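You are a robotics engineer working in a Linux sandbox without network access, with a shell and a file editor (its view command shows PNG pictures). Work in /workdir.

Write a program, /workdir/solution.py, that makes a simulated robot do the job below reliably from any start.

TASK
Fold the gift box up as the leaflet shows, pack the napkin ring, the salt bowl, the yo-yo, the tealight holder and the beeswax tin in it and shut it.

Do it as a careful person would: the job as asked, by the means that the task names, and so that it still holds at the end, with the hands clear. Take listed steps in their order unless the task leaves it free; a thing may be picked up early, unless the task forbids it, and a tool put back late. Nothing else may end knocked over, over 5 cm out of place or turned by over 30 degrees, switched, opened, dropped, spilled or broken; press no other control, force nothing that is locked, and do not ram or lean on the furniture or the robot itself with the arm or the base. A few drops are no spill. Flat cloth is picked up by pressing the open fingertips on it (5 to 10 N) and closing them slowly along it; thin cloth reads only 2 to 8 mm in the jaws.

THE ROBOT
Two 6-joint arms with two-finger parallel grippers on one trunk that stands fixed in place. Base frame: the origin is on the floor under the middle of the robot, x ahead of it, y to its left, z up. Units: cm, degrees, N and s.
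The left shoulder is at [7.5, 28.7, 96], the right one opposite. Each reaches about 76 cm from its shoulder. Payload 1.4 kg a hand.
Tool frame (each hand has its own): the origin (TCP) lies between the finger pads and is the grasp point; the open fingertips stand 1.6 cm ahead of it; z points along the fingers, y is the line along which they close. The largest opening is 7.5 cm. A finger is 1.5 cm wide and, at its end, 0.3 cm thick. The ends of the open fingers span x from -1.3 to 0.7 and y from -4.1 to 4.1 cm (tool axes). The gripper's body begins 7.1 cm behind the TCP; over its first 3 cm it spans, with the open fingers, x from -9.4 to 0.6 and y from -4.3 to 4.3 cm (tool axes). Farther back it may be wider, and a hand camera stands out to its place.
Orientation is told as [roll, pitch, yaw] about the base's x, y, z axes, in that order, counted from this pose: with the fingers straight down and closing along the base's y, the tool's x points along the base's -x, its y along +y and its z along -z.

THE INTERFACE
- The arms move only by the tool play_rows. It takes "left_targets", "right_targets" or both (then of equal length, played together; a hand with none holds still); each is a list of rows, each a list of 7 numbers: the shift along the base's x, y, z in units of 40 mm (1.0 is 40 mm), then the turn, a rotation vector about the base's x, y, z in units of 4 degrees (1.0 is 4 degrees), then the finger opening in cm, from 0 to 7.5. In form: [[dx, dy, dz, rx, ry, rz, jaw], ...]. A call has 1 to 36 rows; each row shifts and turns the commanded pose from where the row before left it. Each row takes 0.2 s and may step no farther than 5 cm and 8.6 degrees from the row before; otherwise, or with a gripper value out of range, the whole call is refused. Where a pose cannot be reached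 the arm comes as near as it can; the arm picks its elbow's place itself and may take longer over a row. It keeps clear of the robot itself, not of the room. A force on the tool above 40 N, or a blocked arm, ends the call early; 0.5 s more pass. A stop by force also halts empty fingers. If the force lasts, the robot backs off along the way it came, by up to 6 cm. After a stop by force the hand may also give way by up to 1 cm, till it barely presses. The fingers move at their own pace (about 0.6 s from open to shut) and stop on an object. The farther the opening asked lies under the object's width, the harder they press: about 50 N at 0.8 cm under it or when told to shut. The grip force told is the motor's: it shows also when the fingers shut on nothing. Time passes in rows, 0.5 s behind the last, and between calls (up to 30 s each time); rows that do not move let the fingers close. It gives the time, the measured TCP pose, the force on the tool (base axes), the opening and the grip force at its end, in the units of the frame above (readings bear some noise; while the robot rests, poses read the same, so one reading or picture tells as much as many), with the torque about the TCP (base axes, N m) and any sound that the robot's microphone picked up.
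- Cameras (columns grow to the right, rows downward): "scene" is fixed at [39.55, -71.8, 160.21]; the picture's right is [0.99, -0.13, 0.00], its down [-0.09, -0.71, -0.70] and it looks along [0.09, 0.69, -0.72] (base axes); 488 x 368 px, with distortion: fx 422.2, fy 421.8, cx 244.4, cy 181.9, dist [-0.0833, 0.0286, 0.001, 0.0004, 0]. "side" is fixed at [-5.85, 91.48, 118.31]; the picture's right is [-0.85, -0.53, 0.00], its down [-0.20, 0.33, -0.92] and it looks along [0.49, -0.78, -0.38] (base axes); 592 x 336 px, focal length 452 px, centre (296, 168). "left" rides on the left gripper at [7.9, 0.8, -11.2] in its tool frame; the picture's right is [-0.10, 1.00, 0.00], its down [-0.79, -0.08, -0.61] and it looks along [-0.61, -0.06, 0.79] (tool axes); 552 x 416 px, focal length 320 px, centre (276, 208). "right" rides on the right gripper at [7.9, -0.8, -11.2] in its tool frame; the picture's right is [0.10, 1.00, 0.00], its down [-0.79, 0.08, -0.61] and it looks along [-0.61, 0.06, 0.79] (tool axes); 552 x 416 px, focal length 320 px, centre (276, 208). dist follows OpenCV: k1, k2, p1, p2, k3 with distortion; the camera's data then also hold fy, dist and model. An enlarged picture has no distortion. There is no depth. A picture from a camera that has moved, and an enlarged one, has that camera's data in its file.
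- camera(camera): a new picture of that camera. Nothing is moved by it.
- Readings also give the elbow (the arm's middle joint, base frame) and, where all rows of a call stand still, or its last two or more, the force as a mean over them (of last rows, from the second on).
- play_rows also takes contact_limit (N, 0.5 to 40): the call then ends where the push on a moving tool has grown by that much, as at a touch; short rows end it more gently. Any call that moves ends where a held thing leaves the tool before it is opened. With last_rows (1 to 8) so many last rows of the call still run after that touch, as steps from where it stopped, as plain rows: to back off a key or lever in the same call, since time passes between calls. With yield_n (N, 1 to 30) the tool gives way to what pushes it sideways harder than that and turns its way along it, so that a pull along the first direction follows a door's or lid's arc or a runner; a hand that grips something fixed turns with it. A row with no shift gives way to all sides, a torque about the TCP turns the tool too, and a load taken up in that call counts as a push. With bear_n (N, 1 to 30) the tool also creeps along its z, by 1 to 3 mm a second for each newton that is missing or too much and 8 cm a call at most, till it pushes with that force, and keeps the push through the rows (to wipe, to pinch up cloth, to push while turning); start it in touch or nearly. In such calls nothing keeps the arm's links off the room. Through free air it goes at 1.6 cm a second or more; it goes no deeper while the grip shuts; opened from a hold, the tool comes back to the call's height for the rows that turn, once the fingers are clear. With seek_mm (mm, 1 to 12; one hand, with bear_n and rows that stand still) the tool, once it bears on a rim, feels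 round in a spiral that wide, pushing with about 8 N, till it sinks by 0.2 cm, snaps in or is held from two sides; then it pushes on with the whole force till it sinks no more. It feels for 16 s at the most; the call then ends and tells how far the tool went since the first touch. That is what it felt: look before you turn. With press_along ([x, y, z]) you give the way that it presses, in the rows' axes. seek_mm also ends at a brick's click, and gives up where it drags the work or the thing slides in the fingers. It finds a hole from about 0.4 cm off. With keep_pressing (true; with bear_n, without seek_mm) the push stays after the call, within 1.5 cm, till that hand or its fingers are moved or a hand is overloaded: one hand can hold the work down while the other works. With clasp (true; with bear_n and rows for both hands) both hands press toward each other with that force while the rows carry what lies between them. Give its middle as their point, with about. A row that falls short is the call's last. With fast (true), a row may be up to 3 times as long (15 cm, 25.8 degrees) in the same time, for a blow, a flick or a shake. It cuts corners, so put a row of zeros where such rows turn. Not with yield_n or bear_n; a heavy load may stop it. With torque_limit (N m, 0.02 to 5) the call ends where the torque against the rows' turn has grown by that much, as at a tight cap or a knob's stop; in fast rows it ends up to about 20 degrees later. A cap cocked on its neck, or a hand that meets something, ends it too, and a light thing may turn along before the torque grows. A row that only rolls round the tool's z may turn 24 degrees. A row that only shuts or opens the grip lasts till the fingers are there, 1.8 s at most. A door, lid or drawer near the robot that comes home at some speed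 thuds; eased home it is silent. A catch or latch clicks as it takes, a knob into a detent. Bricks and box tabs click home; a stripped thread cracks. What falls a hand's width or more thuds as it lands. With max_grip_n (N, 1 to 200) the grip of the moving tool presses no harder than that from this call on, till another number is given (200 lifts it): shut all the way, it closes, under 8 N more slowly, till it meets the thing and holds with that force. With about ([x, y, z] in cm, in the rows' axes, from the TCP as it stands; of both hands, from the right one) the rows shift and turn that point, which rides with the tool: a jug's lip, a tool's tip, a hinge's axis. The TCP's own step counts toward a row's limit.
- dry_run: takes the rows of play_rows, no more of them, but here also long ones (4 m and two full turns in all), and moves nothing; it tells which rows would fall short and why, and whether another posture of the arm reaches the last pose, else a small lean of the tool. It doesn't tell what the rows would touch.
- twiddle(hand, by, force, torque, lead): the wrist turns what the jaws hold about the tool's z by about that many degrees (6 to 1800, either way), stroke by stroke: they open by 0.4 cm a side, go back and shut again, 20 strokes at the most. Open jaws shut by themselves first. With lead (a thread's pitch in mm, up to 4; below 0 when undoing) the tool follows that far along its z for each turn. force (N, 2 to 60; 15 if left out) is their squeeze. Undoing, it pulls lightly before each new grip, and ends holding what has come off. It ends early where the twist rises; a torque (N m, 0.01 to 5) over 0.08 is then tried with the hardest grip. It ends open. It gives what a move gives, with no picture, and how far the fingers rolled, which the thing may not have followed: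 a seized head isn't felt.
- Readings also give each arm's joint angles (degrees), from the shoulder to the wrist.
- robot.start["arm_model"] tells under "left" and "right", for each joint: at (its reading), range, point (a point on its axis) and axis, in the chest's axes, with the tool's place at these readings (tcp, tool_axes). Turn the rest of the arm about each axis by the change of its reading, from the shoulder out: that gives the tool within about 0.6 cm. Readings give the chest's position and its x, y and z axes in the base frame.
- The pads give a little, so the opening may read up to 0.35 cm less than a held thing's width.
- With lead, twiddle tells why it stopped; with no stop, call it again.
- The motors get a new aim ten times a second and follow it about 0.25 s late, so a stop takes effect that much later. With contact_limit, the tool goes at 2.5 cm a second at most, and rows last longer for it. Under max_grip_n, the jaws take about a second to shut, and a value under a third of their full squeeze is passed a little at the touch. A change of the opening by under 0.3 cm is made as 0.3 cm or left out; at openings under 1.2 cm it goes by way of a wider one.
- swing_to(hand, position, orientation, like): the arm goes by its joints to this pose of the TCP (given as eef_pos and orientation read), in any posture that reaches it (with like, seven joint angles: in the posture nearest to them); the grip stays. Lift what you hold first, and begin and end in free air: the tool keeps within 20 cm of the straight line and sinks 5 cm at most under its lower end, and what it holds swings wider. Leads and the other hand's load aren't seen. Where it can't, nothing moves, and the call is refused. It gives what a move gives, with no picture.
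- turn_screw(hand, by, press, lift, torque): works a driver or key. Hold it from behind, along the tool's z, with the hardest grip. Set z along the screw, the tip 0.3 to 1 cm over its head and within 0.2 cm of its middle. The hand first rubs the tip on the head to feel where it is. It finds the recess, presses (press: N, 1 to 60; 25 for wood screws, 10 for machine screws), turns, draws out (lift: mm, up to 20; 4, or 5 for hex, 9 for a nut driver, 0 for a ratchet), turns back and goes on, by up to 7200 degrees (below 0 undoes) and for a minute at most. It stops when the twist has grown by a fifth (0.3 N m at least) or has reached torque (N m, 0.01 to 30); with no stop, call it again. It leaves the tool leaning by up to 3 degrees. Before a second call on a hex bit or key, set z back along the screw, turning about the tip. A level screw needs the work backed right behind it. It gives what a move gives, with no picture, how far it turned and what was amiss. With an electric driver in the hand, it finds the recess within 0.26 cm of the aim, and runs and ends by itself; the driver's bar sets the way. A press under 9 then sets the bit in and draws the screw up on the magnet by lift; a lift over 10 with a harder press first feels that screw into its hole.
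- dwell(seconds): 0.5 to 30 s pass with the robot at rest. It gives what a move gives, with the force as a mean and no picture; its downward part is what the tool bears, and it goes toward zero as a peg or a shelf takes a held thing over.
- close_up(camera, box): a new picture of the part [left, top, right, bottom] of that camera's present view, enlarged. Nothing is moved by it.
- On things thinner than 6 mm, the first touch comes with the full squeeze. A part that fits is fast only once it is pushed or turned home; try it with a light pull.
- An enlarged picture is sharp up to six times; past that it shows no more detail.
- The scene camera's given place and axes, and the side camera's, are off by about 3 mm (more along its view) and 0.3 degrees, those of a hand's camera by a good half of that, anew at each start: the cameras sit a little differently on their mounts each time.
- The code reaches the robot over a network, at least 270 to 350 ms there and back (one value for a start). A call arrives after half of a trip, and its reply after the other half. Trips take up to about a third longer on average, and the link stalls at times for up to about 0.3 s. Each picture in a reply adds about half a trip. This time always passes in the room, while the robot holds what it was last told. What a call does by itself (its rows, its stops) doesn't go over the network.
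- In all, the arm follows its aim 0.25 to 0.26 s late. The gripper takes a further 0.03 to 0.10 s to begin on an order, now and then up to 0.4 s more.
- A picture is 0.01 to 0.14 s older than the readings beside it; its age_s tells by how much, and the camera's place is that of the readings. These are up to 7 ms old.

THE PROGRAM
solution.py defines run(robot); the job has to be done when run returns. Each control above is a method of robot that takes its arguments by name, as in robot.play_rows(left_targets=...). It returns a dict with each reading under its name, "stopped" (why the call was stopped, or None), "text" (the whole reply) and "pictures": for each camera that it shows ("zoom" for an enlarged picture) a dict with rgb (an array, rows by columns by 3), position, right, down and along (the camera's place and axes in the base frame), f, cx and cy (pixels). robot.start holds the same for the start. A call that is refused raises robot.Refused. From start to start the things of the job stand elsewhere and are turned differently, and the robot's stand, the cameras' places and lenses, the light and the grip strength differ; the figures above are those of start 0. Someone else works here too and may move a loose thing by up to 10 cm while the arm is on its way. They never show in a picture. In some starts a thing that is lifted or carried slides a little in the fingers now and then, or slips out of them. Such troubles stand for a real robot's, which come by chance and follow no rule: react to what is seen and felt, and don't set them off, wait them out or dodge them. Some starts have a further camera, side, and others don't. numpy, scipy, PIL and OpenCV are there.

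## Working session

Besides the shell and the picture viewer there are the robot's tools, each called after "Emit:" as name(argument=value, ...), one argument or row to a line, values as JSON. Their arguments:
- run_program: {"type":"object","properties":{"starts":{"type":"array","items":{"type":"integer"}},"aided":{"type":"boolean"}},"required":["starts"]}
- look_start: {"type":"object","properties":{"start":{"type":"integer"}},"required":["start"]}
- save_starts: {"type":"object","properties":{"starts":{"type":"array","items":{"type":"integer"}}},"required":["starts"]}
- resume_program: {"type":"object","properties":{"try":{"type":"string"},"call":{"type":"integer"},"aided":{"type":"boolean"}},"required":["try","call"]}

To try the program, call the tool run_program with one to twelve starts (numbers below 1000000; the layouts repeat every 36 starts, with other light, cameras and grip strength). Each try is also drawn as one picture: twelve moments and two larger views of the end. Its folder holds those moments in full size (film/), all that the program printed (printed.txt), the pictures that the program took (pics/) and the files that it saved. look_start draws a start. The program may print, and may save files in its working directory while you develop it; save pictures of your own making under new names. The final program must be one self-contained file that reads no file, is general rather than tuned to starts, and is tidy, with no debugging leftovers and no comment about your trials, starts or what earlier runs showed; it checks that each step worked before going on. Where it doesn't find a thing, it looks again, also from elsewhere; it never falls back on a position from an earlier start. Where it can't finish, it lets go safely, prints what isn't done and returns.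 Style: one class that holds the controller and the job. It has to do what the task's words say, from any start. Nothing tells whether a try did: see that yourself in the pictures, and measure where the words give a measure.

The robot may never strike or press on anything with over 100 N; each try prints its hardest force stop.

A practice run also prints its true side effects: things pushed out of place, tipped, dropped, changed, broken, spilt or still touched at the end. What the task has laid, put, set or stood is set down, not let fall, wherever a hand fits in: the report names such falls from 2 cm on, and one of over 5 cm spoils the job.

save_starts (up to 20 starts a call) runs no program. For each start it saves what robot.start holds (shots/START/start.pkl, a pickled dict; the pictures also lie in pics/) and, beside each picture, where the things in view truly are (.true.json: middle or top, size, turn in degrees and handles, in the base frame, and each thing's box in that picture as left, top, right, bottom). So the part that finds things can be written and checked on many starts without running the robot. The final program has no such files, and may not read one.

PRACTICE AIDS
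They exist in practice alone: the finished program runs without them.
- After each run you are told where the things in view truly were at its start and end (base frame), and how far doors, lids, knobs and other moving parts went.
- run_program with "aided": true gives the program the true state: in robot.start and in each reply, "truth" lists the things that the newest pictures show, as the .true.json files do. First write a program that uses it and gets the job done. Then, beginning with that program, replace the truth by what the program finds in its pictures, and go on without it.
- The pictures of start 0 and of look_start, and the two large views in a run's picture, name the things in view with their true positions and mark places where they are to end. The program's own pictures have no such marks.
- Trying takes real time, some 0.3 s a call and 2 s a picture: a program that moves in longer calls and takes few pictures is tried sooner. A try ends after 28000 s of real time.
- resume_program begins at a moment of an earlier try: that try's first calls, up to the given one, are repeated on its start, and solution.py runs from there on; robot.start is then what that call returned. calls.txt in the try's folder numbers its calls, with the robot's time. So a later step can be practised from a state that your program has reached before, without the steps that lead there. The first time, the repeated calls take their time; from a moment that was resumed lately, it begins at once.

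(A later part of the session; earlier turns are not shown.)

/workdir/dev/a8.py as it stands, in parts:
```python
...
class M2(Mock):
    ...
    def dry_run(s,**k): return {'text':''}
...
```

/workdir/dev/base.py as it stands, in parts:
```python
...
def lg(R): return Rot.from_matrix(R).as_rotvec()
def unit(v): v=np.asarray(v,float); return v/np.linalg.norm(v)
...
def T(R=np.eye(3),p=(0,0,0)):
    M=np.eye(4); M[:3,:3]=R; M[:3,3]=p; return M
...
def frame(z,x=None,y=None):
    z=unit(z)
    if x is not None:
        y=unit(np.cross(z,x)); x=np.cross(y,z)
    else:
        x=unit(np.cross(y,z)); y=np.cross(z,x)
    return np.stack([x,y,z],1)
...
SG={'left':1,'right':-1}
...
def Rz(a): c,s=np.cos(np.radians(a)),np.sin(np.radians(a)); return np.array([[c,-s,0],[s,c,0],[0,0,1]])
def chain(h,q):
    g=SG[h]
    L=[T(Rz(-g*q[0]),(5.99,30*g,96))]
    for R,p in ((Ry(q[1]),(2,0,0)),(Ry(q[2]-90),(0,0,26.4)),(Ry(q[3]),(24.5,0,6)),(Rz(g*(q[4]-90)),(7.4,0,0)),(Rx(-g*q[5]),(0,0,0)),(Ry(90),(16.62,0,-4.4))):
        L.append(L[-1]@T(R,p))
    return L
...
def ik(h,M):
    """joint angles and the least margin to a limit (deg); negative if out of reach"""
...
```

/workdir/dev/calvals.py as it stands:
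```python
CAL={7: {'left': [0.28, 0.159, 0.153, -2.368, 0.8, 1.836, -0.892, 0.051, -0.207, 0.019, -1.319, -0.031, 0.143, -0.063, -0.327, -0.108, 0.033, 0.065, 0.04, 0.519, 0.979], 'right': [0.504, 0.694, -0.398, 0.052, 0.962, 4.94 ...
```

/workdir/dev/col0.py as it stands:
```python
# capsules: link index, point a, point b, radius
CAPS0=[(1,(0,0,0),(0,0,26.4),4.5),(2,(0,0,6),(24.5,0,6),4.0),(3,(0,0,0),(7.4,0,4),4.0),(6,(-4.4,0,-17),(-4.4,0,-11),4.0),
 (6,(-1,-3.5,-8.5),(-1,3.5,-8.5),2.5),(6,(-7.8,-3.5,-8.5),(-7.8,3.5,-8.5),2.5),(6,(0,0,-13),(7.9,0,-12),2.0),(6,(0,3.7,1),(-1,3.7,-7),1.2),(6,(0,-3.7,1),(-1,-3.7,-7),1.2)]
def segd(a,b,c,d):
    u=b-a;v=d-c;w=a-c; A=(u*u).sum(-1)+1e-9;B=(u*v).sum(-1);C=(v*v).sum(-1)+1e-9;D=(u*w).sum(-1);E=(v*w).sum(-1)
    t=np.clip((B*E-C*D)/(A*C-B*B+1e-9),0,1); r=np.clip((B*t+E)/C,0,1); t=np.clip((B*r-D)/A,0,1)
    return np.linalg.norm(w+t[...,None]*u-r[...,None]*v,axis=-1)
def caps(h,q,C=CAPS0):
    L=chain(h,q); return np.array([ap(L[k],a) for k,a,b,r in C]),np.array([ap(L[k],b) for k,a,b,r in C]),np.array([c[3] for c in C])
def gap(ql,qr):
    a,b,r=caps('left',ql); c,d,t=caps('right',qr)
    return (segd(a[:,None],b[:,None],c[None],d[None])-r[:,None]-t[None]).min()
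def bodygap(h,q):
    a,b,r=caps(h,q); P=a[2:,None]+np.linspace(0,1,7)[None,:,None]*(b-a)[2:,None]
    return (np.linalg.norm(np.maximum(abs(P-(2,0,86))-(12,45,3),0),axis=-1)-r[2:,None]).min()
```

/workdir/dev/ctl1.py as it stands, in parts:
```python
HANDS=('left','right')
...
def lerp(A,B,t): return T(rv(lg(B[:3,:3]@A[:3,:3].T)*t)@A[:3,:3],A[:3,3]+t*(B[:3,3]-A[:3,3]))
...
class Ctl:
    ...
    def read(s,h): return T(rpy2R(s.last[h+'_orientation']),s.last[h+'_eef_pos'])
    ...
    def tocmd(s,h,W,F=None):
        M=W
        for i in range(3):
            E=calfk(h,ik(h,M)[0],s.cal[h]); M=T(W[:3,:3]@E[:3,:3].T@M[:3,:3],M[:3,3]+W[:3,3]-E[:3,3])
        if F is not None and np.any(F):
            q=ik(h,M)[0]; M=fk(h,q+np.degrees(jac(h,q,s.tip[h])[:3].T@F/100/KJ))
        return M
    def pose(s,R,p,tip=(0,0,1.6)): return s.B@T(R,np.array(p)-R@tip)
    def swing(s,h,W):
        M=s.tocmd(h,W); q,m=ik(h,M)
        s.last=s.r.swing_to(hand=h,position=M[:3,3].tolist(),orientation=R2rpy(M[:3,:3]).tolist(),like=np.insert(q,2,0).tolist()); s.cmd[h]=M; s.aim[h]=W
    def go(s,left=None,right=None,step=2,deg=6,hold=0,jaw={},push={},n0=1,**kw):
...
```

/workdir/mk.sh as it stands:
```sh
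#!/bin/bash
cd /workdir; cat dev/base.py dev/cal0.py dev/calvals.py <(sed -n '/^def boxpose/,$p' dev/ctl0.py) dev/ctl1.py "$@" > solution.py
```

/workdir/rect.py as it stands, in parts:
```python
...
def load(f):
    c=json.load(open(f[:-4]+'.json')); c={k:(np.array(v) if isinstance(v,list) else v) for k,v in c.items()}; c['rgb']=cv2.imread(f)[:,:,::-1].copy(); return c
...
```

```bash
cd /workdir && cat > dev/e16.py <<'E'
def run(robot):
    s=Ctl(robot,CAL[7]); L=[]; rng=np.random.default_rng(1); s.B=T(p=(38,0,74))
    R={h:frame((0.3,0,-1),x=(-1,0,0)) for h,g in SG.items()}
    home=lambda h: s.pose(R[h],(0,36*SG[h],14))
    def rnd(h,lo,hi):
        g=SG[h]; z=unit(np.r_[rng.normal(0,0.6,2)+(0.2,-0.3*g),-1])
        return T(frame(z,x=Rz(rng.uniform(-120,120))@(-1,g*0.7,0)),rng.uniform(lo,hi))
    for k in range(50):
      h=HANDS[k//25]; o=HANDS[1-k//25]; jaw=(7.5,0)[k%2]
      if k%25==0: s.swing(h,home(h))
      while True:
        W=rnd(o,(30,-5,82),(42,5,90)); q,m=ik(o,s.tocmd(o,W))
        if m>5 and bodygap(o,q)>4 and gap(*[q if g==o else s.q(g) for g in SG])>8:
            try: s.swing(o,W); break
            except robot.Refused: pass
      s.go(**s.aim,jaw={g:jaw for g in HANDS},hold=3); n=0; qo=s.q(o)
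      for _ in range(300):
        G=rnd(h,W[:3,3]-(12,12,8),W[:3,3]+(12,12,12)); t0=t1=None
        for t in np.linspace(0,1.2,25):
            q,m=ik(h,lerp(s.cmd[h],G,t))
            if m<3 or bodygap(h,q)<3: break
            d=gap(*[q if g==h else qo for g in SG])
            if d>5: t0=t
            if d<-3.5: t1=t; break
        if t0 is None or t1 is None: continue
        Ms=[lerp(s.cmd[h],G,t) for t in np.r_[np.linspace(0,t0,7),np.linspace(t0,t1,31)[1:]]]
        r=robot.dry_run(**{h+'_targets':[[*((b[:3,3]-a[:3,3])/4).tolist(),*(np.degrees(lg(b[:3,:3]@a[:3,:3].T))/4).tolist(),jaw] for a,b in zip(Ms,Ms[1:])]})
        L.append(dict(M=[{h:M,o:s.read(o)} for M in Ms[1:]],text=r['text'],jaw=jaw,body=False)); n+=1
        if n==20: break
    pickle.dump(L,open('log.pkl','wb'))
E
./mk.sh dev/col0.py dev/e16.py
```

```text
(no output)
```

Emit:
run_program(
  starts=[7],
  aided=true,
)

```text
start 7: the program ran to its end; ended at 535 s after 1102 calls; force stops 0; side effects: none; picture: runs/035_start7/film.png
truly, at the start (base frame, cm): gift box middle [42.7, 7.7, 74.1], turned 23.0 degrees; napkin ring middle [27.1, -15.5, 75.2], turned 51.0 degrees; gift box inside top [42.7, 7.9, 74.3], turned 23.0 degrees; salt bowl middle [35.4, -21.7, 75.2], turned -157.0 degrees; yo-yo middle [56.1, -23.1, 75.2], turned 11.0 degrees; tealight holder middle [25.9, -23.5, 75.2], turned -94.0 degrees; beeswax tin middle [42.2, -41.3, 75.0], turned 75.0 degrees; gift box left side middle [32.1, 3.1, 74.1], turned to 0.0 degrees (shut 90.0, open 0.0); gift box left front ear middle [37.0, -8.1, 74.1], turned to -0.0 degrees (shut 90.0, open 0.0); gift box left back ear middle [27.3, 14.2, 74.1], turned to 0.0 degrees (shut 90.0, open 0.0); gift box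 front wall middle [47.6, -3.4, 74.1], turned to -0.0 degrees (shut 90.0, open 0.0); gift box back wall middle [37.9, 18.8, 74.1], turned to -0.0 degrees (shut 90.0, open 0.0); gift box wall top middle [48.7, -6.0, 74.1], turned to -0.0 degrees (shut 90.0, open 0.0); gift box inner wall middle [49.8, -8.5, 74.1], turned to 0.0 degrees (shut 90.0, open 0.0); gift box left lid wing middle [23.5, 25.6, 74.1], turned to 0.0 degrees (shut 90.0, open 0.0); gift box right side middle [53.4, 12.3, 74.1], turned to 0.0 degrees (shut 90.0, open 0.0)
truly, at the end (base frame, cm): gift box middle [42.7, 7.7, 74.1], turned 23.0 degrees; napkin ring middle [27.1, -15.5, 75.2], turned 51.0 degrees; gift box inside top [42.7, 7.9, 74.3], turned 23.0 degrees; salt bowl middle [35.4, -21.7, 75.2], turned -157.0 degrees; yo-yo middle [56.1, -23.1, 75.2], turned 11.0 degrees; tealight holder middle [25.9, -23.5, 75.2], turned -94.0 degrees; beeswax tin middle [42.2, -41.3, 75.0], turned 75.0 degrees; gift box left side middle [32.1, 3.1, 74.1], turned to 0.0 degrees (shut 90.0, open 0.0); gift box left front ear middle [37.0, -8.1, 74.1], turned to -0.0 degrees (shut 90.0, open 0.0); gift box front wall middle [47.6, -3.4, 74.1], turned to -0.0 degrees (shut 90.0, open 0.0); gift box wall top middle [48.7, -6.0, 74.1], turned to -0.0 degrees (shut 90.0, open 0.0); gift box inner wall middle [49.8, -8.5, 74.1], turned to 0.0 degrees (shut 90.0, open 0.0); gift box left back ear middle [27.3, 14.2, 74.1], turned to 0.0 degrees (shut 90.0, open 0.0); gift box back wall middle [37.9, 18.8, 74.1], turned to -0.0 degrees (shut 90.0, open 0.0); gift box right side middle [53.4, 12.3, 74.1], turned to 0.0 degrees (shut 90.0, open 0.0); gift box right front ear middle [58.3, 1.1, 74.1], turned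 to -0.0 degrees (shut 90.0, open 0.0)
truly, parts that move: gift box left side turns from 90 (shut) to 0 (open) degrees: 0 at the start, 0 to 0 on the way, 0 at the end; gift box left front ear turns from 90 (shut) to 0 (open) degrees: -0 at the start, -0 to -0 on the way, -0 at the end; gift box left back ear turns from 90 (shut) to 0 (open) degrees: 0 at the start, 0 to 0 on the way, 0 at the end; gift box front wall turns from 90 (shut) to 0 (open) degrees: -0 at the start, -0 to -0 on the way, -0 at the end; gift box back wall turns from 90 (shut) to 0 (open) degrees: -0 at the start, -0 to -0 on the way, -0 at the end; gift box wall top turns from 90 (shut) to 0 (open) degrees: -0 at the start, -0 to -0 on the way, -0 at the end; gift box inner wall turns from 90 (shut) to 0 (open) degrees: 0 at the start, 0 to 0 on the way, 0 at the end; gift box left lid wing turns from 90 (shut) to 0 (open) degrees: 0 at the start, 0 to 0 on the way, 0 at the end
```

```bash
cd /workdir; cp $(ls -d runs/* | tail -1)/log.pkl dev/dry2.pkl; python3 - <<'E'
import pickle,glob,re,collections
L=pickle.load(open('/workdir/dev/dry2.pkl','rb'))
print(collections.Counter((e['body'],tuple(re.findall(r'\(row \d+: ([^;]*)',e['text']))) for e in L))
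E
```

```text
Counter({(False, ('the arm would meet the other arm',)): 835, (False, ()): 165})
```

```bash
cd /workdir && cat > dev/a9.py <<'E'
exec(open('/workdir/dev/base.py').read()); exec(open('/workdir/dev/col0.py').read())
import re
S=[]
for e in pickle.load(open('/workdir/dev/dry2.pkl','rb')):
    m=re.search(r'fall short: row (\d+)',e['text']); k=int(m[1])-1 if m else 35
    if k<7: continue
    Q=[(ik(h,e['M'][k][h])[0]+ik(h,e['M'][k-1][h])[0])/2 for h in SG]
    S.append(([chain(h,q) for h,q in zip(SG,Q)],e['jaw'],bool(m)))
LK=np.array([s[0] for s in S]); JW=np.array([s[1] for s in S]); HIT=np.array([s[2] for s in S])
Bd=[]
for e in pickle.load(open('/workdir/dev/dry1.pkl','rb')):
    m=re.search(r'(left|right) hand would fall short: row (\d+)',e['text'])
    if e['body'] and int(m[2])>7: h=m[1];k=int(m[2])-1; Bd.append((chain(h,(ik(h,e['M'][k][h])[0]+ik(h,e['M'][k-1][h])[0])/2),e['jaw']))
BL=np.array([b[0] for b in Bd]); BJ=np.array([b[1] for b in Bd])
# link, mirrored in y?, jaw share, a, b, r
C=[(1,0,0,(0,0,0,0,0,26.4,4.5)),(2,0,0,(0,0,6,24.5,0,6,3.5)),(3,0,0,(1,0,0,7.4,0,5,4)),(3,0,0,(0,-2,0,0,2,0,3)),(6,0,0,(-4.4,0,-17,-4.4,0,-11,3.5)),
 (6,0,0,(-1,-3.5,-8.5,-1,3.5,-8.5,2)),(6,0,0,(-7.8,-3.5,-8.5,-7.8,3.5,-8.5,2)),(6,0,0,(0,0,-13,7.9,0,-12,1)),(6,1,.5,(0,0,1,-0.5,0.3,-7,1)),(6,1,.5,(0,0,1,-7,0.3,-7,1))]
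x0=np.r_[np.concatenate([c[3] for c in C]),14,89,83].astype(float)
def cp(x,L,jw):
    A=[];B=[];R=[]
    for i,(k,mi,sh,_) in enumerate(C):
        p=x[7*i:7*i+7]
        for g in ((1,-1) if mi else (1,)):
            for out,v in ((A,p[:3]),(B,p[3:6])):
                v=(v+np.outer(jw*sh,(0,1,0)))*(1,g,1); out.append(np.einsum('nij,nj->ni',L[:,k,:3,:3],v)+L[:,k,:3,3])
            R.append(p[6])
    return np.stack(A,1),np.stack(B,1),np.array(R)
def res(x):
    a,b,r=cp(x,LK[:,0],JW); c,d,t=cp(x,LK[:,1],JW)
    g=(segd(a[:,:,None],b[:,:,None],c[:,None],d[:,None])-r[:,None]-t[None]).min((1,2))
    a,b,r=cp(x,BL,BJ); P=a[:,2:,None]+np.linspace(0,1,9)[:,None]*(b-a)[:,2:,None]
    D=np.stack([P[...,0]-x[-3],np.maximum(P[...,2]-x[-2],x[-1]-P[...,2])],-1)
    bg=(np.linalg.norm(np.maximum(D,0),axis=-1)+np.minimum(D.max(-1),0)-r[2:,None]).min((1,2))
    return np.r_[np.where(HIT,g,np.minimum(g,0)),bg,(x-x0)*0.15]
sol=least_squares(res,x0,loss='soft_l1',f_scale=0.4,max_nfev=40); x=sol.x
for i,c in enumerate(C): print(c[:3],x[7*i:7*i+7].round(1))
print(x[-3:]); n=len(S); print(np.percentile(sol.fun[:n],[1,5,25,50,75,95,99]),np.percentile(sol.fun[n:n+len(Bd)],[1,5,25,50,75,95,99]))
E
time python3 dev/a9.py
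```

```text
(1, 0, 0) [ 0.3  0.3 -0.   0.8  0.3 26.6  6.7]
(2, 0, 0) [ 0.1  0.8  5.8 25.8 -1.5  6.7  3.4]
(3, 0, 0) [ 4.7 -0.1  6.7  8.   0.   7.2  2.9]
(3, 0, 0) [-0.8  0.2 -0.2  0.9  0.3  0.1  4.6]
(6, 0, 0) [ -4.4   0.1 -15.3  -4.7   0.2 -17.2   3.1]
(6, 0, 0) [  2.   -9.8 -10.2   2.5  13.8  -8.6  -1.8]
(6, 0, 0) [-9.2 -4.6 -7.1 -9.5  4.3 -8.2  0.4]
(6, 0, 0) [ -0.1   0.  -13.    9.9   0.  -11.6   0.3]
(6, 1, 0.5) [ 3.5 -2.7  5.8 -0.9  3.7 -6.5  0. ]
(6, 1, 0.5) [ -0.6   3.    3.  -11.2   5.3  -6.8  -2. ]
[16.09 86.42 82.33]
[-1.29 -0.78 -0.23  0.    0.27  0.87  1.42] [-1.59 -0.89 -0.37 -0.02  0.29  3.28  6.26]
real	1m13.308s
user	1m4.430s
sys	0m11.786s
```

```bash
cd /workdir && ls . dev && cat dev/base.py dev/ctl1.py
```

```text
.:
dev
lg.sh
mk.sh
mock.py
mont.py
pics
rect.py
runs
shots
showtruth.py
solution.py
start0

dev:
a1.py
a2.py
a3.py
a4.py
a5.py
a6.py
a7.py
a8.py
a9.py
base.py
cal0.py
cal1.pkl
cal2.pkl
calvals.py
col0.py
ctl0.py
ctl1.py
dry1.pkl
dry2.pkl
e1.py
e10.py
e11.py
e12.py
e13.py
e14.py
e15.py
e16.py
e2.py
e3.py
e4.py
e5.py
e6.py
e7.py
e8.py
e9.py
vis0.py
import numpy as np, cv2, time, pickle
from scipy.spatial.transform import Rotation as Rot
from scipy.optimize import least_squares
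np.set_printoptions(precision=2,suppress=True,linewidth=200)
R0=np.diag([-1.,1,-1])
def rv(v): return Rot.from_rotvec(v).as_matrix()
def lg(R): return Rot.from_matrix(R).as_rotvec()
def unit(v): v=np.asarray(v,float); return v/np.linalg.norm(v)
def rot(ax,deg): return rv(unit(ax)*np.radians(deg))
def T(R=np.eye(3),p=(0,0,0)):
    M=np.eye(4); M[:3,:3]=R; M[:3,3]=p; return M
def inv(M): return T(M[:3,:3].T,-M[:3,:3].T@M[:3,3])
def ap(M,P): return np.asarray(P,float)@M[:3,:3].T+M[:3,3]
def rpy2R(o): return Rot.from_euler('xyz',o,degrees=True).as_matrix()@R0
def R2rpy(R): return Rot.from_matrix(R@R0).as_euler('xyz',degrees=True)
def frame(z,x=None,y=None):
    z=unit(z)
    if x is not None:
        y=unit(np.cross(z,x)); x=np.cross(y,z)
    else:
        x=unit(np.cross(y,z)); y=np.cross(z,x)
    return np.stack([x,y,z],1)
J=[0,1,3,4,5,6]
SG={'left':1,'right':-1}
LO=np.array([-148,-88,2,-88,2,-118.]); HI=np.array([173,118,175,88,178,118.])
FA=np.hypot(24.5,6); FB=np.degrees(np.arctan2(6,24.5))
def Rx(a): c,s=np.cos(np.radians(a)),np.sin(np.radians(a)); return np.array([[1,0,0],[0,c,-s],[0,s,c]])
def Ry(a): c,s=np.cos(np.radians(a)),np.sin(np.radians(a)); return np.array([[c,0,s],[0,1,0],[-s,0,c]])
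def Rz(a): c,s=np.cos(np.radians(a)),np.sin(np.radians(a)); return np.array([[c,-s,0],[s,c,0],[0,0,1]])
def chain(h,q):
    g=SG[h]
    L=[T(Rz(-g*q[0]),(5.99,30*g,96))]
    for R,p in ((Ry(q[1]),(2,0,0)),(Ry(q[2]-90),(0,0,26.4)),(Ry(q[3]),(24.5,0,6)),(Rz(g*(q[4]-90)),(7.4,0,0)),(Rx(-g*q[5]),(0,0,0)),(Ry(90),(16.62,0,-4.4))):
        L.append(L[-1]@T(R,p))
    return L
def fk(h,q): return chain(h,q)[-1]
def ik(h,M):
    """joint angles and the least margin to a limit (deg); negative if out of reach"""
    g=SG[h]; w=ap(M,(-4.4,0,-16.62))-(5.99,30*g,96)
    a=np.degrees(np.arctan2(w[1],w[0])); R=Rz(-a)@M[:3,:3]@Ry(-90); z=R[:,0]
    b=np.degrees(np.arcsin(np.clip(z[1],-1,1))); ph=np.degrees(np.arctan2(-z[2],z[0]))
    if ph<-90: ph+=360
    X=Rz(-b)@Ry(-ph)@R; r=np.degrees(np.arctan2(X[2,1],X[1,1]))
    u=np.hypot(w[0],w[1])-2-7.4*np.cos(np.radians(ph)); v=w[2]+7.4*np.sin(np.radians(ph)); d=np.hypot(u,v)
    e=np.degrees(np.arccos(np.clip((d*d-26.4**2-FA**2)/(2*26.4*FA),-1,1)))
    q2=np.degrees(np.arctan2(u,v)-np.arctan2(FA*np.sin(np.radians(e)),26.4+FA*np.cos(np.radians(e))))
    q3=e+FB
    q=np.array([-g*a,q2,q3,ph-q2-q3+90,90+g*b,-g*r])
    return q,min(np.min(q-LO),np.min(HI-q),(26.4+FA-0.3-d)*8)
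def proj(c,P):
    d=np.asarray(P)-c['position']; z=d@c['along']; x=(d@c['right'])/z; y=(d@c['down'])/z
    if 'dist' in c:
        k1,k2,p1,p2,k3=c['dist']; r=x*x+y*y; g=1+k1*r+k2*r*r+k3*r**3
        x,y=x*g+2*p1*x*y+p2*(r+2*x*x),y*g+p1*(r+2*y*y)+2*p2*x*y
    return np.stack([c['cx']+c['f']*x,c['cy']+c.get('fy',c['f'])*y],-1)
def camT(c): return T(Rot.from_matrix(np.stack([c['right'],c['down'],c['along']],1)).as_matrix(),c['position'])
def nudge(C,x): return C@T(rv(np.radians(x[3:6])),x[:3])
def jac(h,q,tip=(0,0,0)):
    L=chain(h,q); g=SG[h]; p=ap(L[-1],tip)
    A=np.array([M[:3,:3]@a for M,a in zip(L,[(0,0,-g),(0,1,0),(0,1,0),(0,1,0),(0,0,g),(-g,0,0)])])
    return np.vstack([np.cross(A,[p-M[:3,3] for M in L[:6]]).T,A.T])
HANDS=('left','right')
LOG=open('log.txt','w')
def say(*a): print(*a,file=LOG,flush=True)
def lerp(A,B,t): return T(rv(lg(B[:3,:3]@A[:3,:3].T)*t)@A[:3,:3],A[:3,3]+t*(B[:3,3]-A[:3,3]))
SHORT={'left front ear':'LFE','right front ear':'RFE','left back ear':'LBE','right back ear':'RBE','left side':'LS','right side':'RS','front wall':'FW','wall top':'WT','inner wall':'IW','back wall':'BW','lid':'LID','left lid wing':'LW','right lid wing':'RW','lid flap':'FL'}
MOUNT={h:T(Rot.from_matrix([[-0.097*g,-0.787,-0.61],[0.995,-0.077*g,-0.06*g],[0,-0.612,0.791]]).as_matrix(),(7.95,0.8*g,-11.25)) for h,g in SG.items()}
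KJ=np.array([80,80,80,10,10,10.])
LAG=np.array([.17,.36,.27,.21,.24,.24])
class Ctl:
    def __init__(s,robot,cal):
        s.r=robot; s.last=robot.start; s.jaw={h:float(np.clip(s.last[h+'_gripper_width'],0,7.5)) for h in HANDS}
        s.cal={h:np.array(cal[h]) for h in HANDS}
        s.cmd={h:s.read(h) for h in HANDS}; s.B=boxpose(robot.start['truth']); s.aim={h:s.true(h) for h in HANDS}
        s.cams={}; s.qd={}; s.way={h:np.zeros(6) for h in HANDS}; s.F={h:np.zeros(3) for h in HANDS}; s.tip={h:np.array((0,0,1.6)) for h in HANDS}
    def read(s,h): return T(rpy2R(s.last[h+'_orientation']),s.last[h+'_eef_pos'])
    def q(s,h): return np.array(s.last[h+'_joint angles'])[J]
    def true(s,h): return calfk(h,ik(h,s.read(h))[0],s.cal[h])
    def tocmd(s,h,W,F=None):
        M=W
        for i in range(3):
            E=calfk(h,ik(h,M)[0],s.cal[h]); M=T(W[:3,:3]@E[:3,:3].T@M[:3,:3],M[:3,3]+W[:3,3]-E[:3,3])
        if F is not None and np.any(F):
            q=ik(h,M)[0]; M=fk(h,q+np.degrees(jac(h,q,s.tip[h])[:3].T@F/100/KJ))
        return M
    def pose(s,R,p,tip=(0,0,1.6)): return s.B@T(R,np.array(p)-R@tip)
    def swing(s,h,W):
        M=s.tocmd(h,W); q,m=ik(h,M)
        s.last=s.r.swing_to(hand=h,position=M[:3,3].tolist(),orientation=R2rpy(M[:3,:3]).tolist(),like=np.insert(q,2,0).tolist()); s.cmd[h]=M; s.aim[h]=W
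    def go(s,left=None,right=None,step=2,deg=6,hold=0,jaw={},push={},n0=1,**kw):
        W={h:(w if isinstance(w,list) else [w]) for h,w in (('left',left),('right',right)) if w is not None}
        s.jaw.update(jaw); rows={h:[] for h in W}
        for k in range(max(map(len,W.values()))):
            G={h:W[h][min(k,len(W[h])-1)] for h in W}
            n=int(np.ceil(max(max(np.linalg.norm(G[h][:3,3]-s.aim[h][:3,3])/step,np.degrees(np.linalg.norm(lg(G[h][:3,:3]@s.aim[h][:3,:3].T)))/deg,n0) for h in W)))
            F={h:s.B[:3,:3]@push[h] if h in push else s.F[h] for h in W}
            n=max(n,*[int(np.ceil(np.linalg.norm(F[h]-s.F[h])/3.5)) for h in W])
            for h in W:
                for i in range(n):
                    M=s.tocmd(h,lerp(s.aim[h],G[h],(i+1)/n),s.F[h]+(F[h]-s.F[h])*(i+1)/n); q,m=ik(h,M)
                    if m<0: say('LIMIT',h,q,m); raise RuntimeError('limit')
                    s.way[h]=np.clip(s.way[h]+(q-s.qd.get(h,q))/0.08,-1,1); s.qd[h]=q; M=fk(h,q+LAG*s.way[h])
                    d=np.round(M[:3,3]-s.cmd[h][:3,3],2); w=np.round(np.degrees(lg(M[:3,:3]@s.cmd[h][:3,:3].T)),1)
                    rows[h].append([*(d/4),*(w/4),s.jaw[h]]); s.cmd[h]=T(rv(np.radians(w))@s.cmd[h][:3,:3],s.cmd[h][:3,3]+d)
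                s.aim[h]=G[h]; s.F[h]=F[h]
        for h in W: rows[h]+=[[0]*6+[s.jaw[h]]]*hold
        for i in range(0,len(rows[h]),36):
            s.last=s.r.play_rows(**{h+'_targets':np.array(rows[h][i:i+36]).tolist() for h in W},**kw)
            if s.last['stopped']:
                say('STOPPED',s.last['stopped'])
                for h in W: s.cmd[h]=s.read(h); s.aim[h]=s.true(h); s.F[h]=np.zeros(3)
                return
            for k in s.last:
                if 'sound' in k or 'heard' in k or 'short' in k: say('   ',k,s.last[k])
    def state(s,tag='',hs=HANDS,tip=(0,0,1.6)):
        tr=s.last['truth']; b=[t for t in tr if t['name']=='gift box'][0]; Bi=inv(s.B)
        say(tag,'t%.0f'%s.last['time_s'],'box',ap(Bi,b['centre']).round(1),b['yaw'],b['tilt'],' '.join('%s=%d'%(SHORT[t['name'][9:]],t['now']) for t in tr if abs(t.get('now',0))>=1),*[f"{h[0]}{ap(Bi@s.true(h),tip)} F{(Bi[:3,:3]@s.last[h+'_contact_force']).round(1)}" for h in hs])
    def pic(s,h):
        r=s.r.camera(camera=h); s.last={**s.last,'truth':r['truth']}; s.cams[h]=r['pictures'][h]; return r['pictures'][h]
    def zoom(s,cam,p,r):
        c=s.r.start['pictures'].get(cam) or s.cams.get(cam) or s.pic(cam); p=ap(s.B,p)
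        if cam in HANDS: C=s.true(cam)@MOUNT[cam]; c={**c,'position':C[:3,3],'right':C[:3,0],'down':C[:3,1],'along':C[:3,2]}
        u,v=proj(c,p); z=(p-c['position'])@c['along']; h,w=c['rgb'].shape[:2]; a=c['f']*r/z; b=a*w/h
        return s.r.close_up(camera=cam, box=[int(max(0,u-b)),int(max(0,v-a)),int(min(w,u+b)),int(min(h,v+a))])
```

```bash
cd /workdir && cat dev/e14.py dev/e15.py dev/col0.py dev/cal0.py dev/calvals.py mk.sh mock.py lg.sh
```

```text
def run(robot):
    s=Ctl(robot,CAL[7]); h='left'
    Rl=frame((0,0,-1),x=(0,1,0))  # tool y = +box x
    PL=lambda roll,xi,z,w: s.pose(Ry(roll)@Rl,(xi,5,z),(0,w/2,1.75))
    s.tip['left']=(0,3.5,1.75)
    def ang(): return [t['now'] for t in s.last['truth'] if t['name']=='gift box left side'][0]
    def st(t):
        w=s.last[h+'_gripper_width']; M=inv(s.B)@s.true(h); b=s.last['truth'][0]
        say(t,'ang',ang(),ap(inv(s.B),b['centre']).round(1),b['tilt'],'w',w,s.last[h+'_gripper_force'],'roll %.1f'%np.degrees(np.arcsin(-M[2,1])),ap(M,(0,w/2,1.75)).round(2),ap(M,(0,-w/2,1.75)).round(2),s.B[:3,:3].T@s.last['left_contact_force'])
    s.swing('left',PL(0,-7.1,8,7.5))
    for F,N,r1 in ((16,20,21),(10,15,30),(10,15,30),(10,15,30),(10,15,30),(10,15,30),(10,15,30)):
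        s.B=boxpose(s.last['truth']); a0=ang(); xi=-7.1 if a0<20 else -7.9
        s.go(left=PL(-3,xi,1.5,7.5),jaw={h:7.5},hold=1)
        s.go(left=PL(-3,xi,0.1,7.5),step=0.4)
        s.go(left=PL(-4,xi,0.3,7.5),push={'left':(0,0,-6)})
        w=xi+9.15+4.9*np.cos(np.radians(a0+3))
        if a0>20:
            s.go(left=PL(1,xi,0.3,7.5))
            for ww in np.arange(7,w+0.5,-0.5): s.go(left=PL(1,xi,0.3,ww),jaw={h:ww},max_grip_n=15)
        r0=-4 if a0<=20 else 1
        s.go(left=PL(r0,xi,0.3,w),jaw={'left':1.5},hold=3,max_grip_n=6); 
        s.go(left=PL(r0,xi,0.3,w),push={'left':(0,0,-N)})
        s.go(left=PL(r0,xi,0.3,w),hold=1,max_grip_n=F); st('closed %d'%F)
        for r in np.linspace(r0,r1,4)[1:]:
            s.go(left=PL(r,xi-0.4,0.3,s.last[h+'_gripper_width']),deg=3); st('  rolled')
        s.go(left=s.aim[h],jaw={'left':min(7.5,s.last[h+'_gripper_width']+1)},hold=1)
        w=s.jaw[h]
        for r,ww in zip(np.linspace(r1,2,4),np.linspace(w,7.5,4)): s.go(left=PL(r,xi,0.3,ww),jaw={h:ww},push={'left':(0,0,-4)})
        s.go(left=PL(0,xi,0.3,7.5),push={'left':(0,0,0)}); s.go(left=PL(0,xi,2,7.5),step=0.7); st('free')
        s.last=robot.dwell(seconds=10); say('later',ang())
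        if ang()>85: break
def run(robot):
    s=Ctl(robot,CAL[7])
    def RP(lean): return Rz(25)@Ry(-lean)@frame((0,0,-1),x=(0,-1,0))   # tool y = -box x : finger +y is outer/lower
    tip=s.tip['right']=(0,0,1.55); s.tip['left']=(0,0,1.75)
    P=lambda lean,x,z,y=-4: s.pose(RP(lean),(x,y,z),tip)
    def ang(): return [t['now'] for t in s.last['truth'] if t['name']=='gift box left side'][0]
    st=lambda t: s.state(t+' %.1f'%ang(),('right',),tip)
    Rh=frame((0.1,-0.15,-1),x=(-0.3,1,0))
    s.go(left=T(p=(0,0,6))@s.aim['left'])
    s.swing('left',s.pose(Rh,(3,-1,5))); s.swing('right',P(45,-16,8))
    s.go(left=s.pose(Rh,(3,-2,1.5)),right=P(45,-15,1),jaw={'left':1,'right':0}); s.go(left=s.pose(Rh,(3,-2,0.1)),step=0.5); s.go(left=s.pose(Rh,(3,-2,0.3)),push={'left':(0,0,-18)})
    r=3.3
    arc=lambda a: P(np.interp(a,[30,90,150],[45,15,5]),-9.15-r*np.cos(np.radians(a))-0.5*np.sin(np.radians(a)),r*np.sin(np.radians(a))-0.2*np.cos(np.radians(a)))
    for b in range(15,181,11):
        s.go(right=arc(b),step=0.9,push={'right':Ry(b)@(0,0,np.clip((b-20)*0.075,0,10))})
        if b>75: st('bend %d'%b)
    s.last=robot.dwell(seconds=10); st('held')
    a=ang()
    for b in np.linspace(a,50,6): s.go(right=arc(b),push={'right':Ry(b)@(0,0,max(0,(b-0.6*a)*0.14))})
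    st('free')
    s.last=robot.dwell(seconds=30); st('later')
# capsules: link index, point a, point b, radius
CAPS0=[(1,(0,0,0),(0,0,26.4),4.5),(2,(0,0,6),(24.5,0,6),4.0),(3,(0,0,0),(7.4,0,4),4.0),(6,(-4.4,0,-17),(-4.4,0,-11),4.0),
 (6,(-1,-3.5,-8.5),(-1,3.5,-8.5),2.5),(6,(-7.8,-3.5,-8.5),(-7.8,3.5,-8.5),2.5),(6,(0,0,-13),(7.9,0,-12),2.0),(6,(0,3.7,1),(-1,3.7,-7),1.2),(6,(0,-3.7,1),(-1,-3.7,-7),1.2)]
def segd(a,b,c,d):
    u=b-a;v=d-c;w=a-c; A=(u*u).sum(-1)+1e-9;B=(u*v).sum(-1);C=(v*v).sum(-1)+1e-9;D=(u*w).sum(-1);E=(v*w).sum(-1)
    t=np.clip((B*E-C*D)/(A*C-B*B+1e-9),0,1); r=np.clip((B*t+E)/C,0,1); t=np.clip((B*r-D)/A,0,1)
    return np.linalg.norm(w+t[...,None]*u-r[...,None]*v,axis=-1)
def caps(h,q,C=CAPS0):
    L=chain(h,q); return np.array([ap(L[k],a) for k,a,b,r in C]),np.array([ap(L[k],b) for k,a,b,r in C]),np.array([c[3] for c in C])
def gap(ql,qr):
    a,b,r=caps('left',ql); c,d,t=caps('right',qr)
    return (segd(a[:,None],b[:,None],c[None],d[None])-r[:,None]-t[None]).min()
def bodygap(h,q):
    a,b,r=caps(h,q); P=a[2:,None]+np.linspace(0,1,7)[None,:,None]*(b-a)[2:,None]
    return (np.linalg.norm(np.maximum(abs(P-(2,0,86))-(12,45,3),0),axis=-1)-r[2:,None]).min()
def grav(h,q):
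    L=chain(h,q); g=SG[h]
    ax=[(0,0,-g),(0,1,0),(0,1,0),(0,1,0),(0,0,g),(-g,0,0)]
    ms=[(1,1.3,(0,0,13)),(2,0.85,(12,0,5)),(3,0.5,(6,0,5)),(4,0.4,(0,0,0)),(5,0.8,(6,0,0))]
    P=[(k,m*0.0981,ap(L[k],p)) for k,m,p in ms]; out=np.zeros(6)
    for j in range(1,5):
        a=L[j][:3,:3]@ax[j]; d=sum(m*(p-L[j][:3,3]) for k,m,p in P if k>=j); out[j]=d[0]*a[1]-d[1]*a[0]
    return out
def calfk(h,q,x):
    dq=x[:6].copy(); dq[1:5]+=x[17:21]*grav(h,q)[1:5]; o=np.array((6,30*SG[h],96))
    return T(p=o)@nudge(np.eye(4),x[6:12])@T(p=-o)@nudge(fk(h,q+dq),np.r_[x[12:17],0])
PRIOR=np.array([0,0,0,0,0,0, 0,0,0, 0,-1.2,0, 0,0,0,0,0, 0.06,0.03,0.45,0.7])
PSD=np.array([0.6,1,1,2.5,1.5,3, 1,0.5,0.5, 0.2,0.6,0.2, 0.17,0.17,0.25,0.17,0.17, 0.04,0.1,0.3,0.5])
CAL={7: {'left': [0.28, 0.159, 0.153, -2.368, 0.8, 1.836, -0.892, 0.051, -0.207, 0.019, -1.319, -0.031, 0.143, -0.063, -0.327, -0.108, 0.033, 0.065, 0.04, 0.519, 0.979], 'right': [0.504, 0.694, -0.398, 0.052, 0.962, 4.941, 0.211, -0.246, -0.426, 0.088, -1.859, 0.057, -0.107, 0.09, -0.214, 0.117, -0.107, 0.054, 0.178, 0.247, 1.1]}, 1: {'left': [0.492, -0.26, 1.055, 2.609, 0.536, 0.973, 1.634, 0.037, -0.429, -0.054, -1.257, -0.055, -0.185, -0.019, 0.056, 0.031, 0.025, 0.076, -0.026, 0.722, 1.323], 'right': [0.063, 1.085, -0.238, -2.628, 0.372, 2.226, -0.945, -0.079, 0.232, 0.025, -1.134, 0.007, 0.035, -0.06, 0.022, -0.027, 0.021, 0.021, 0.062, 0.275, 1.154]}}
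#!/bin/bash
cd /workdir; cat dev/base.py dev/cal0.py dev/calvals.py <(sed -n '/^def boxpose/,$p' dev/ctl0.py) dev/ctl1.py "$@" > solution.py
"""Kinematic stand-in: checks that solution.py runs and stays within the joint limits."""
import sys,os,json,glob,pickle,runpy
exec(open('/workdir/dev/base.py').read())
class Mock:
    class Refused(Exception): pass
    def __init__(s,n):
        s.start=pickle.load(open(f'/workdir/shots/{n}/start.pkl','rb')); d={}
        for f in glob.glob(f'/workdir/shots/{n}/pics/*.true.json'):
            for t in json.load(open(f))['things']: d[t['name']]=t
        s.start['truth']=list(d.values()); s.st=dict(s.start); s.n=0; s.st.update({h+'_mean force':[0,0,0] for h in SG})
    def out(s): s.n+=1; return dict(s.st)
    def swing_to(s,hand,position,orientation,like=None):
        q,m=ik(hand,T(rpy2R(orientation),position))
        if m<0: raise s.Refused(f'swing {hand} {q} {m}')
        s.st[hand+'_eef_pos']=position; s.st[hand+'_orientation']=orientation; return s.out()
    def play_rows(s,**k):
        for h in SG:
            for r in k.get(h+'_targets',[]):
                r=np.array(r); assert np.linalg.norm(r[:3])<=1.25 and np.linalg.norm(r[3:6])<=2.15,r
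                s.st[h+'_eef_pos']=(s.st[h+'_eef_pos']+r[:3]*4).tolist(); s.st[h+'_orientation']=R2rpy(rv(np.radians(r[3:6]*4))@rpy2R(s.st[h+'_orientation'])).tolist(); s.st[h+'_gripper_width']=r[6]
        return s.out()
    def __getattr__(s,a): return lambda **k: s.out()
os.makedirs('/tmp/mock',exist_ok=True); os.chdir('/tmp/mock')
m=Mock(int(sys.argv[1]))
try: runpy.run_path('/workdir/solution.py')['run'](m); print('mock ok',m.n,'calls')
except Exception:
    import traceback; print(''.join(traceback.format_exc().splitlines(True)[-9:])); os.system('tail -2 log.txt')
#!/bin/bash
cd /workdir; d=$(ls -d runs/* | tail -1); echo $d; cut -c1-220 $d/log.txt | grep -v -e "joint angles" -e elbow -e chest
```

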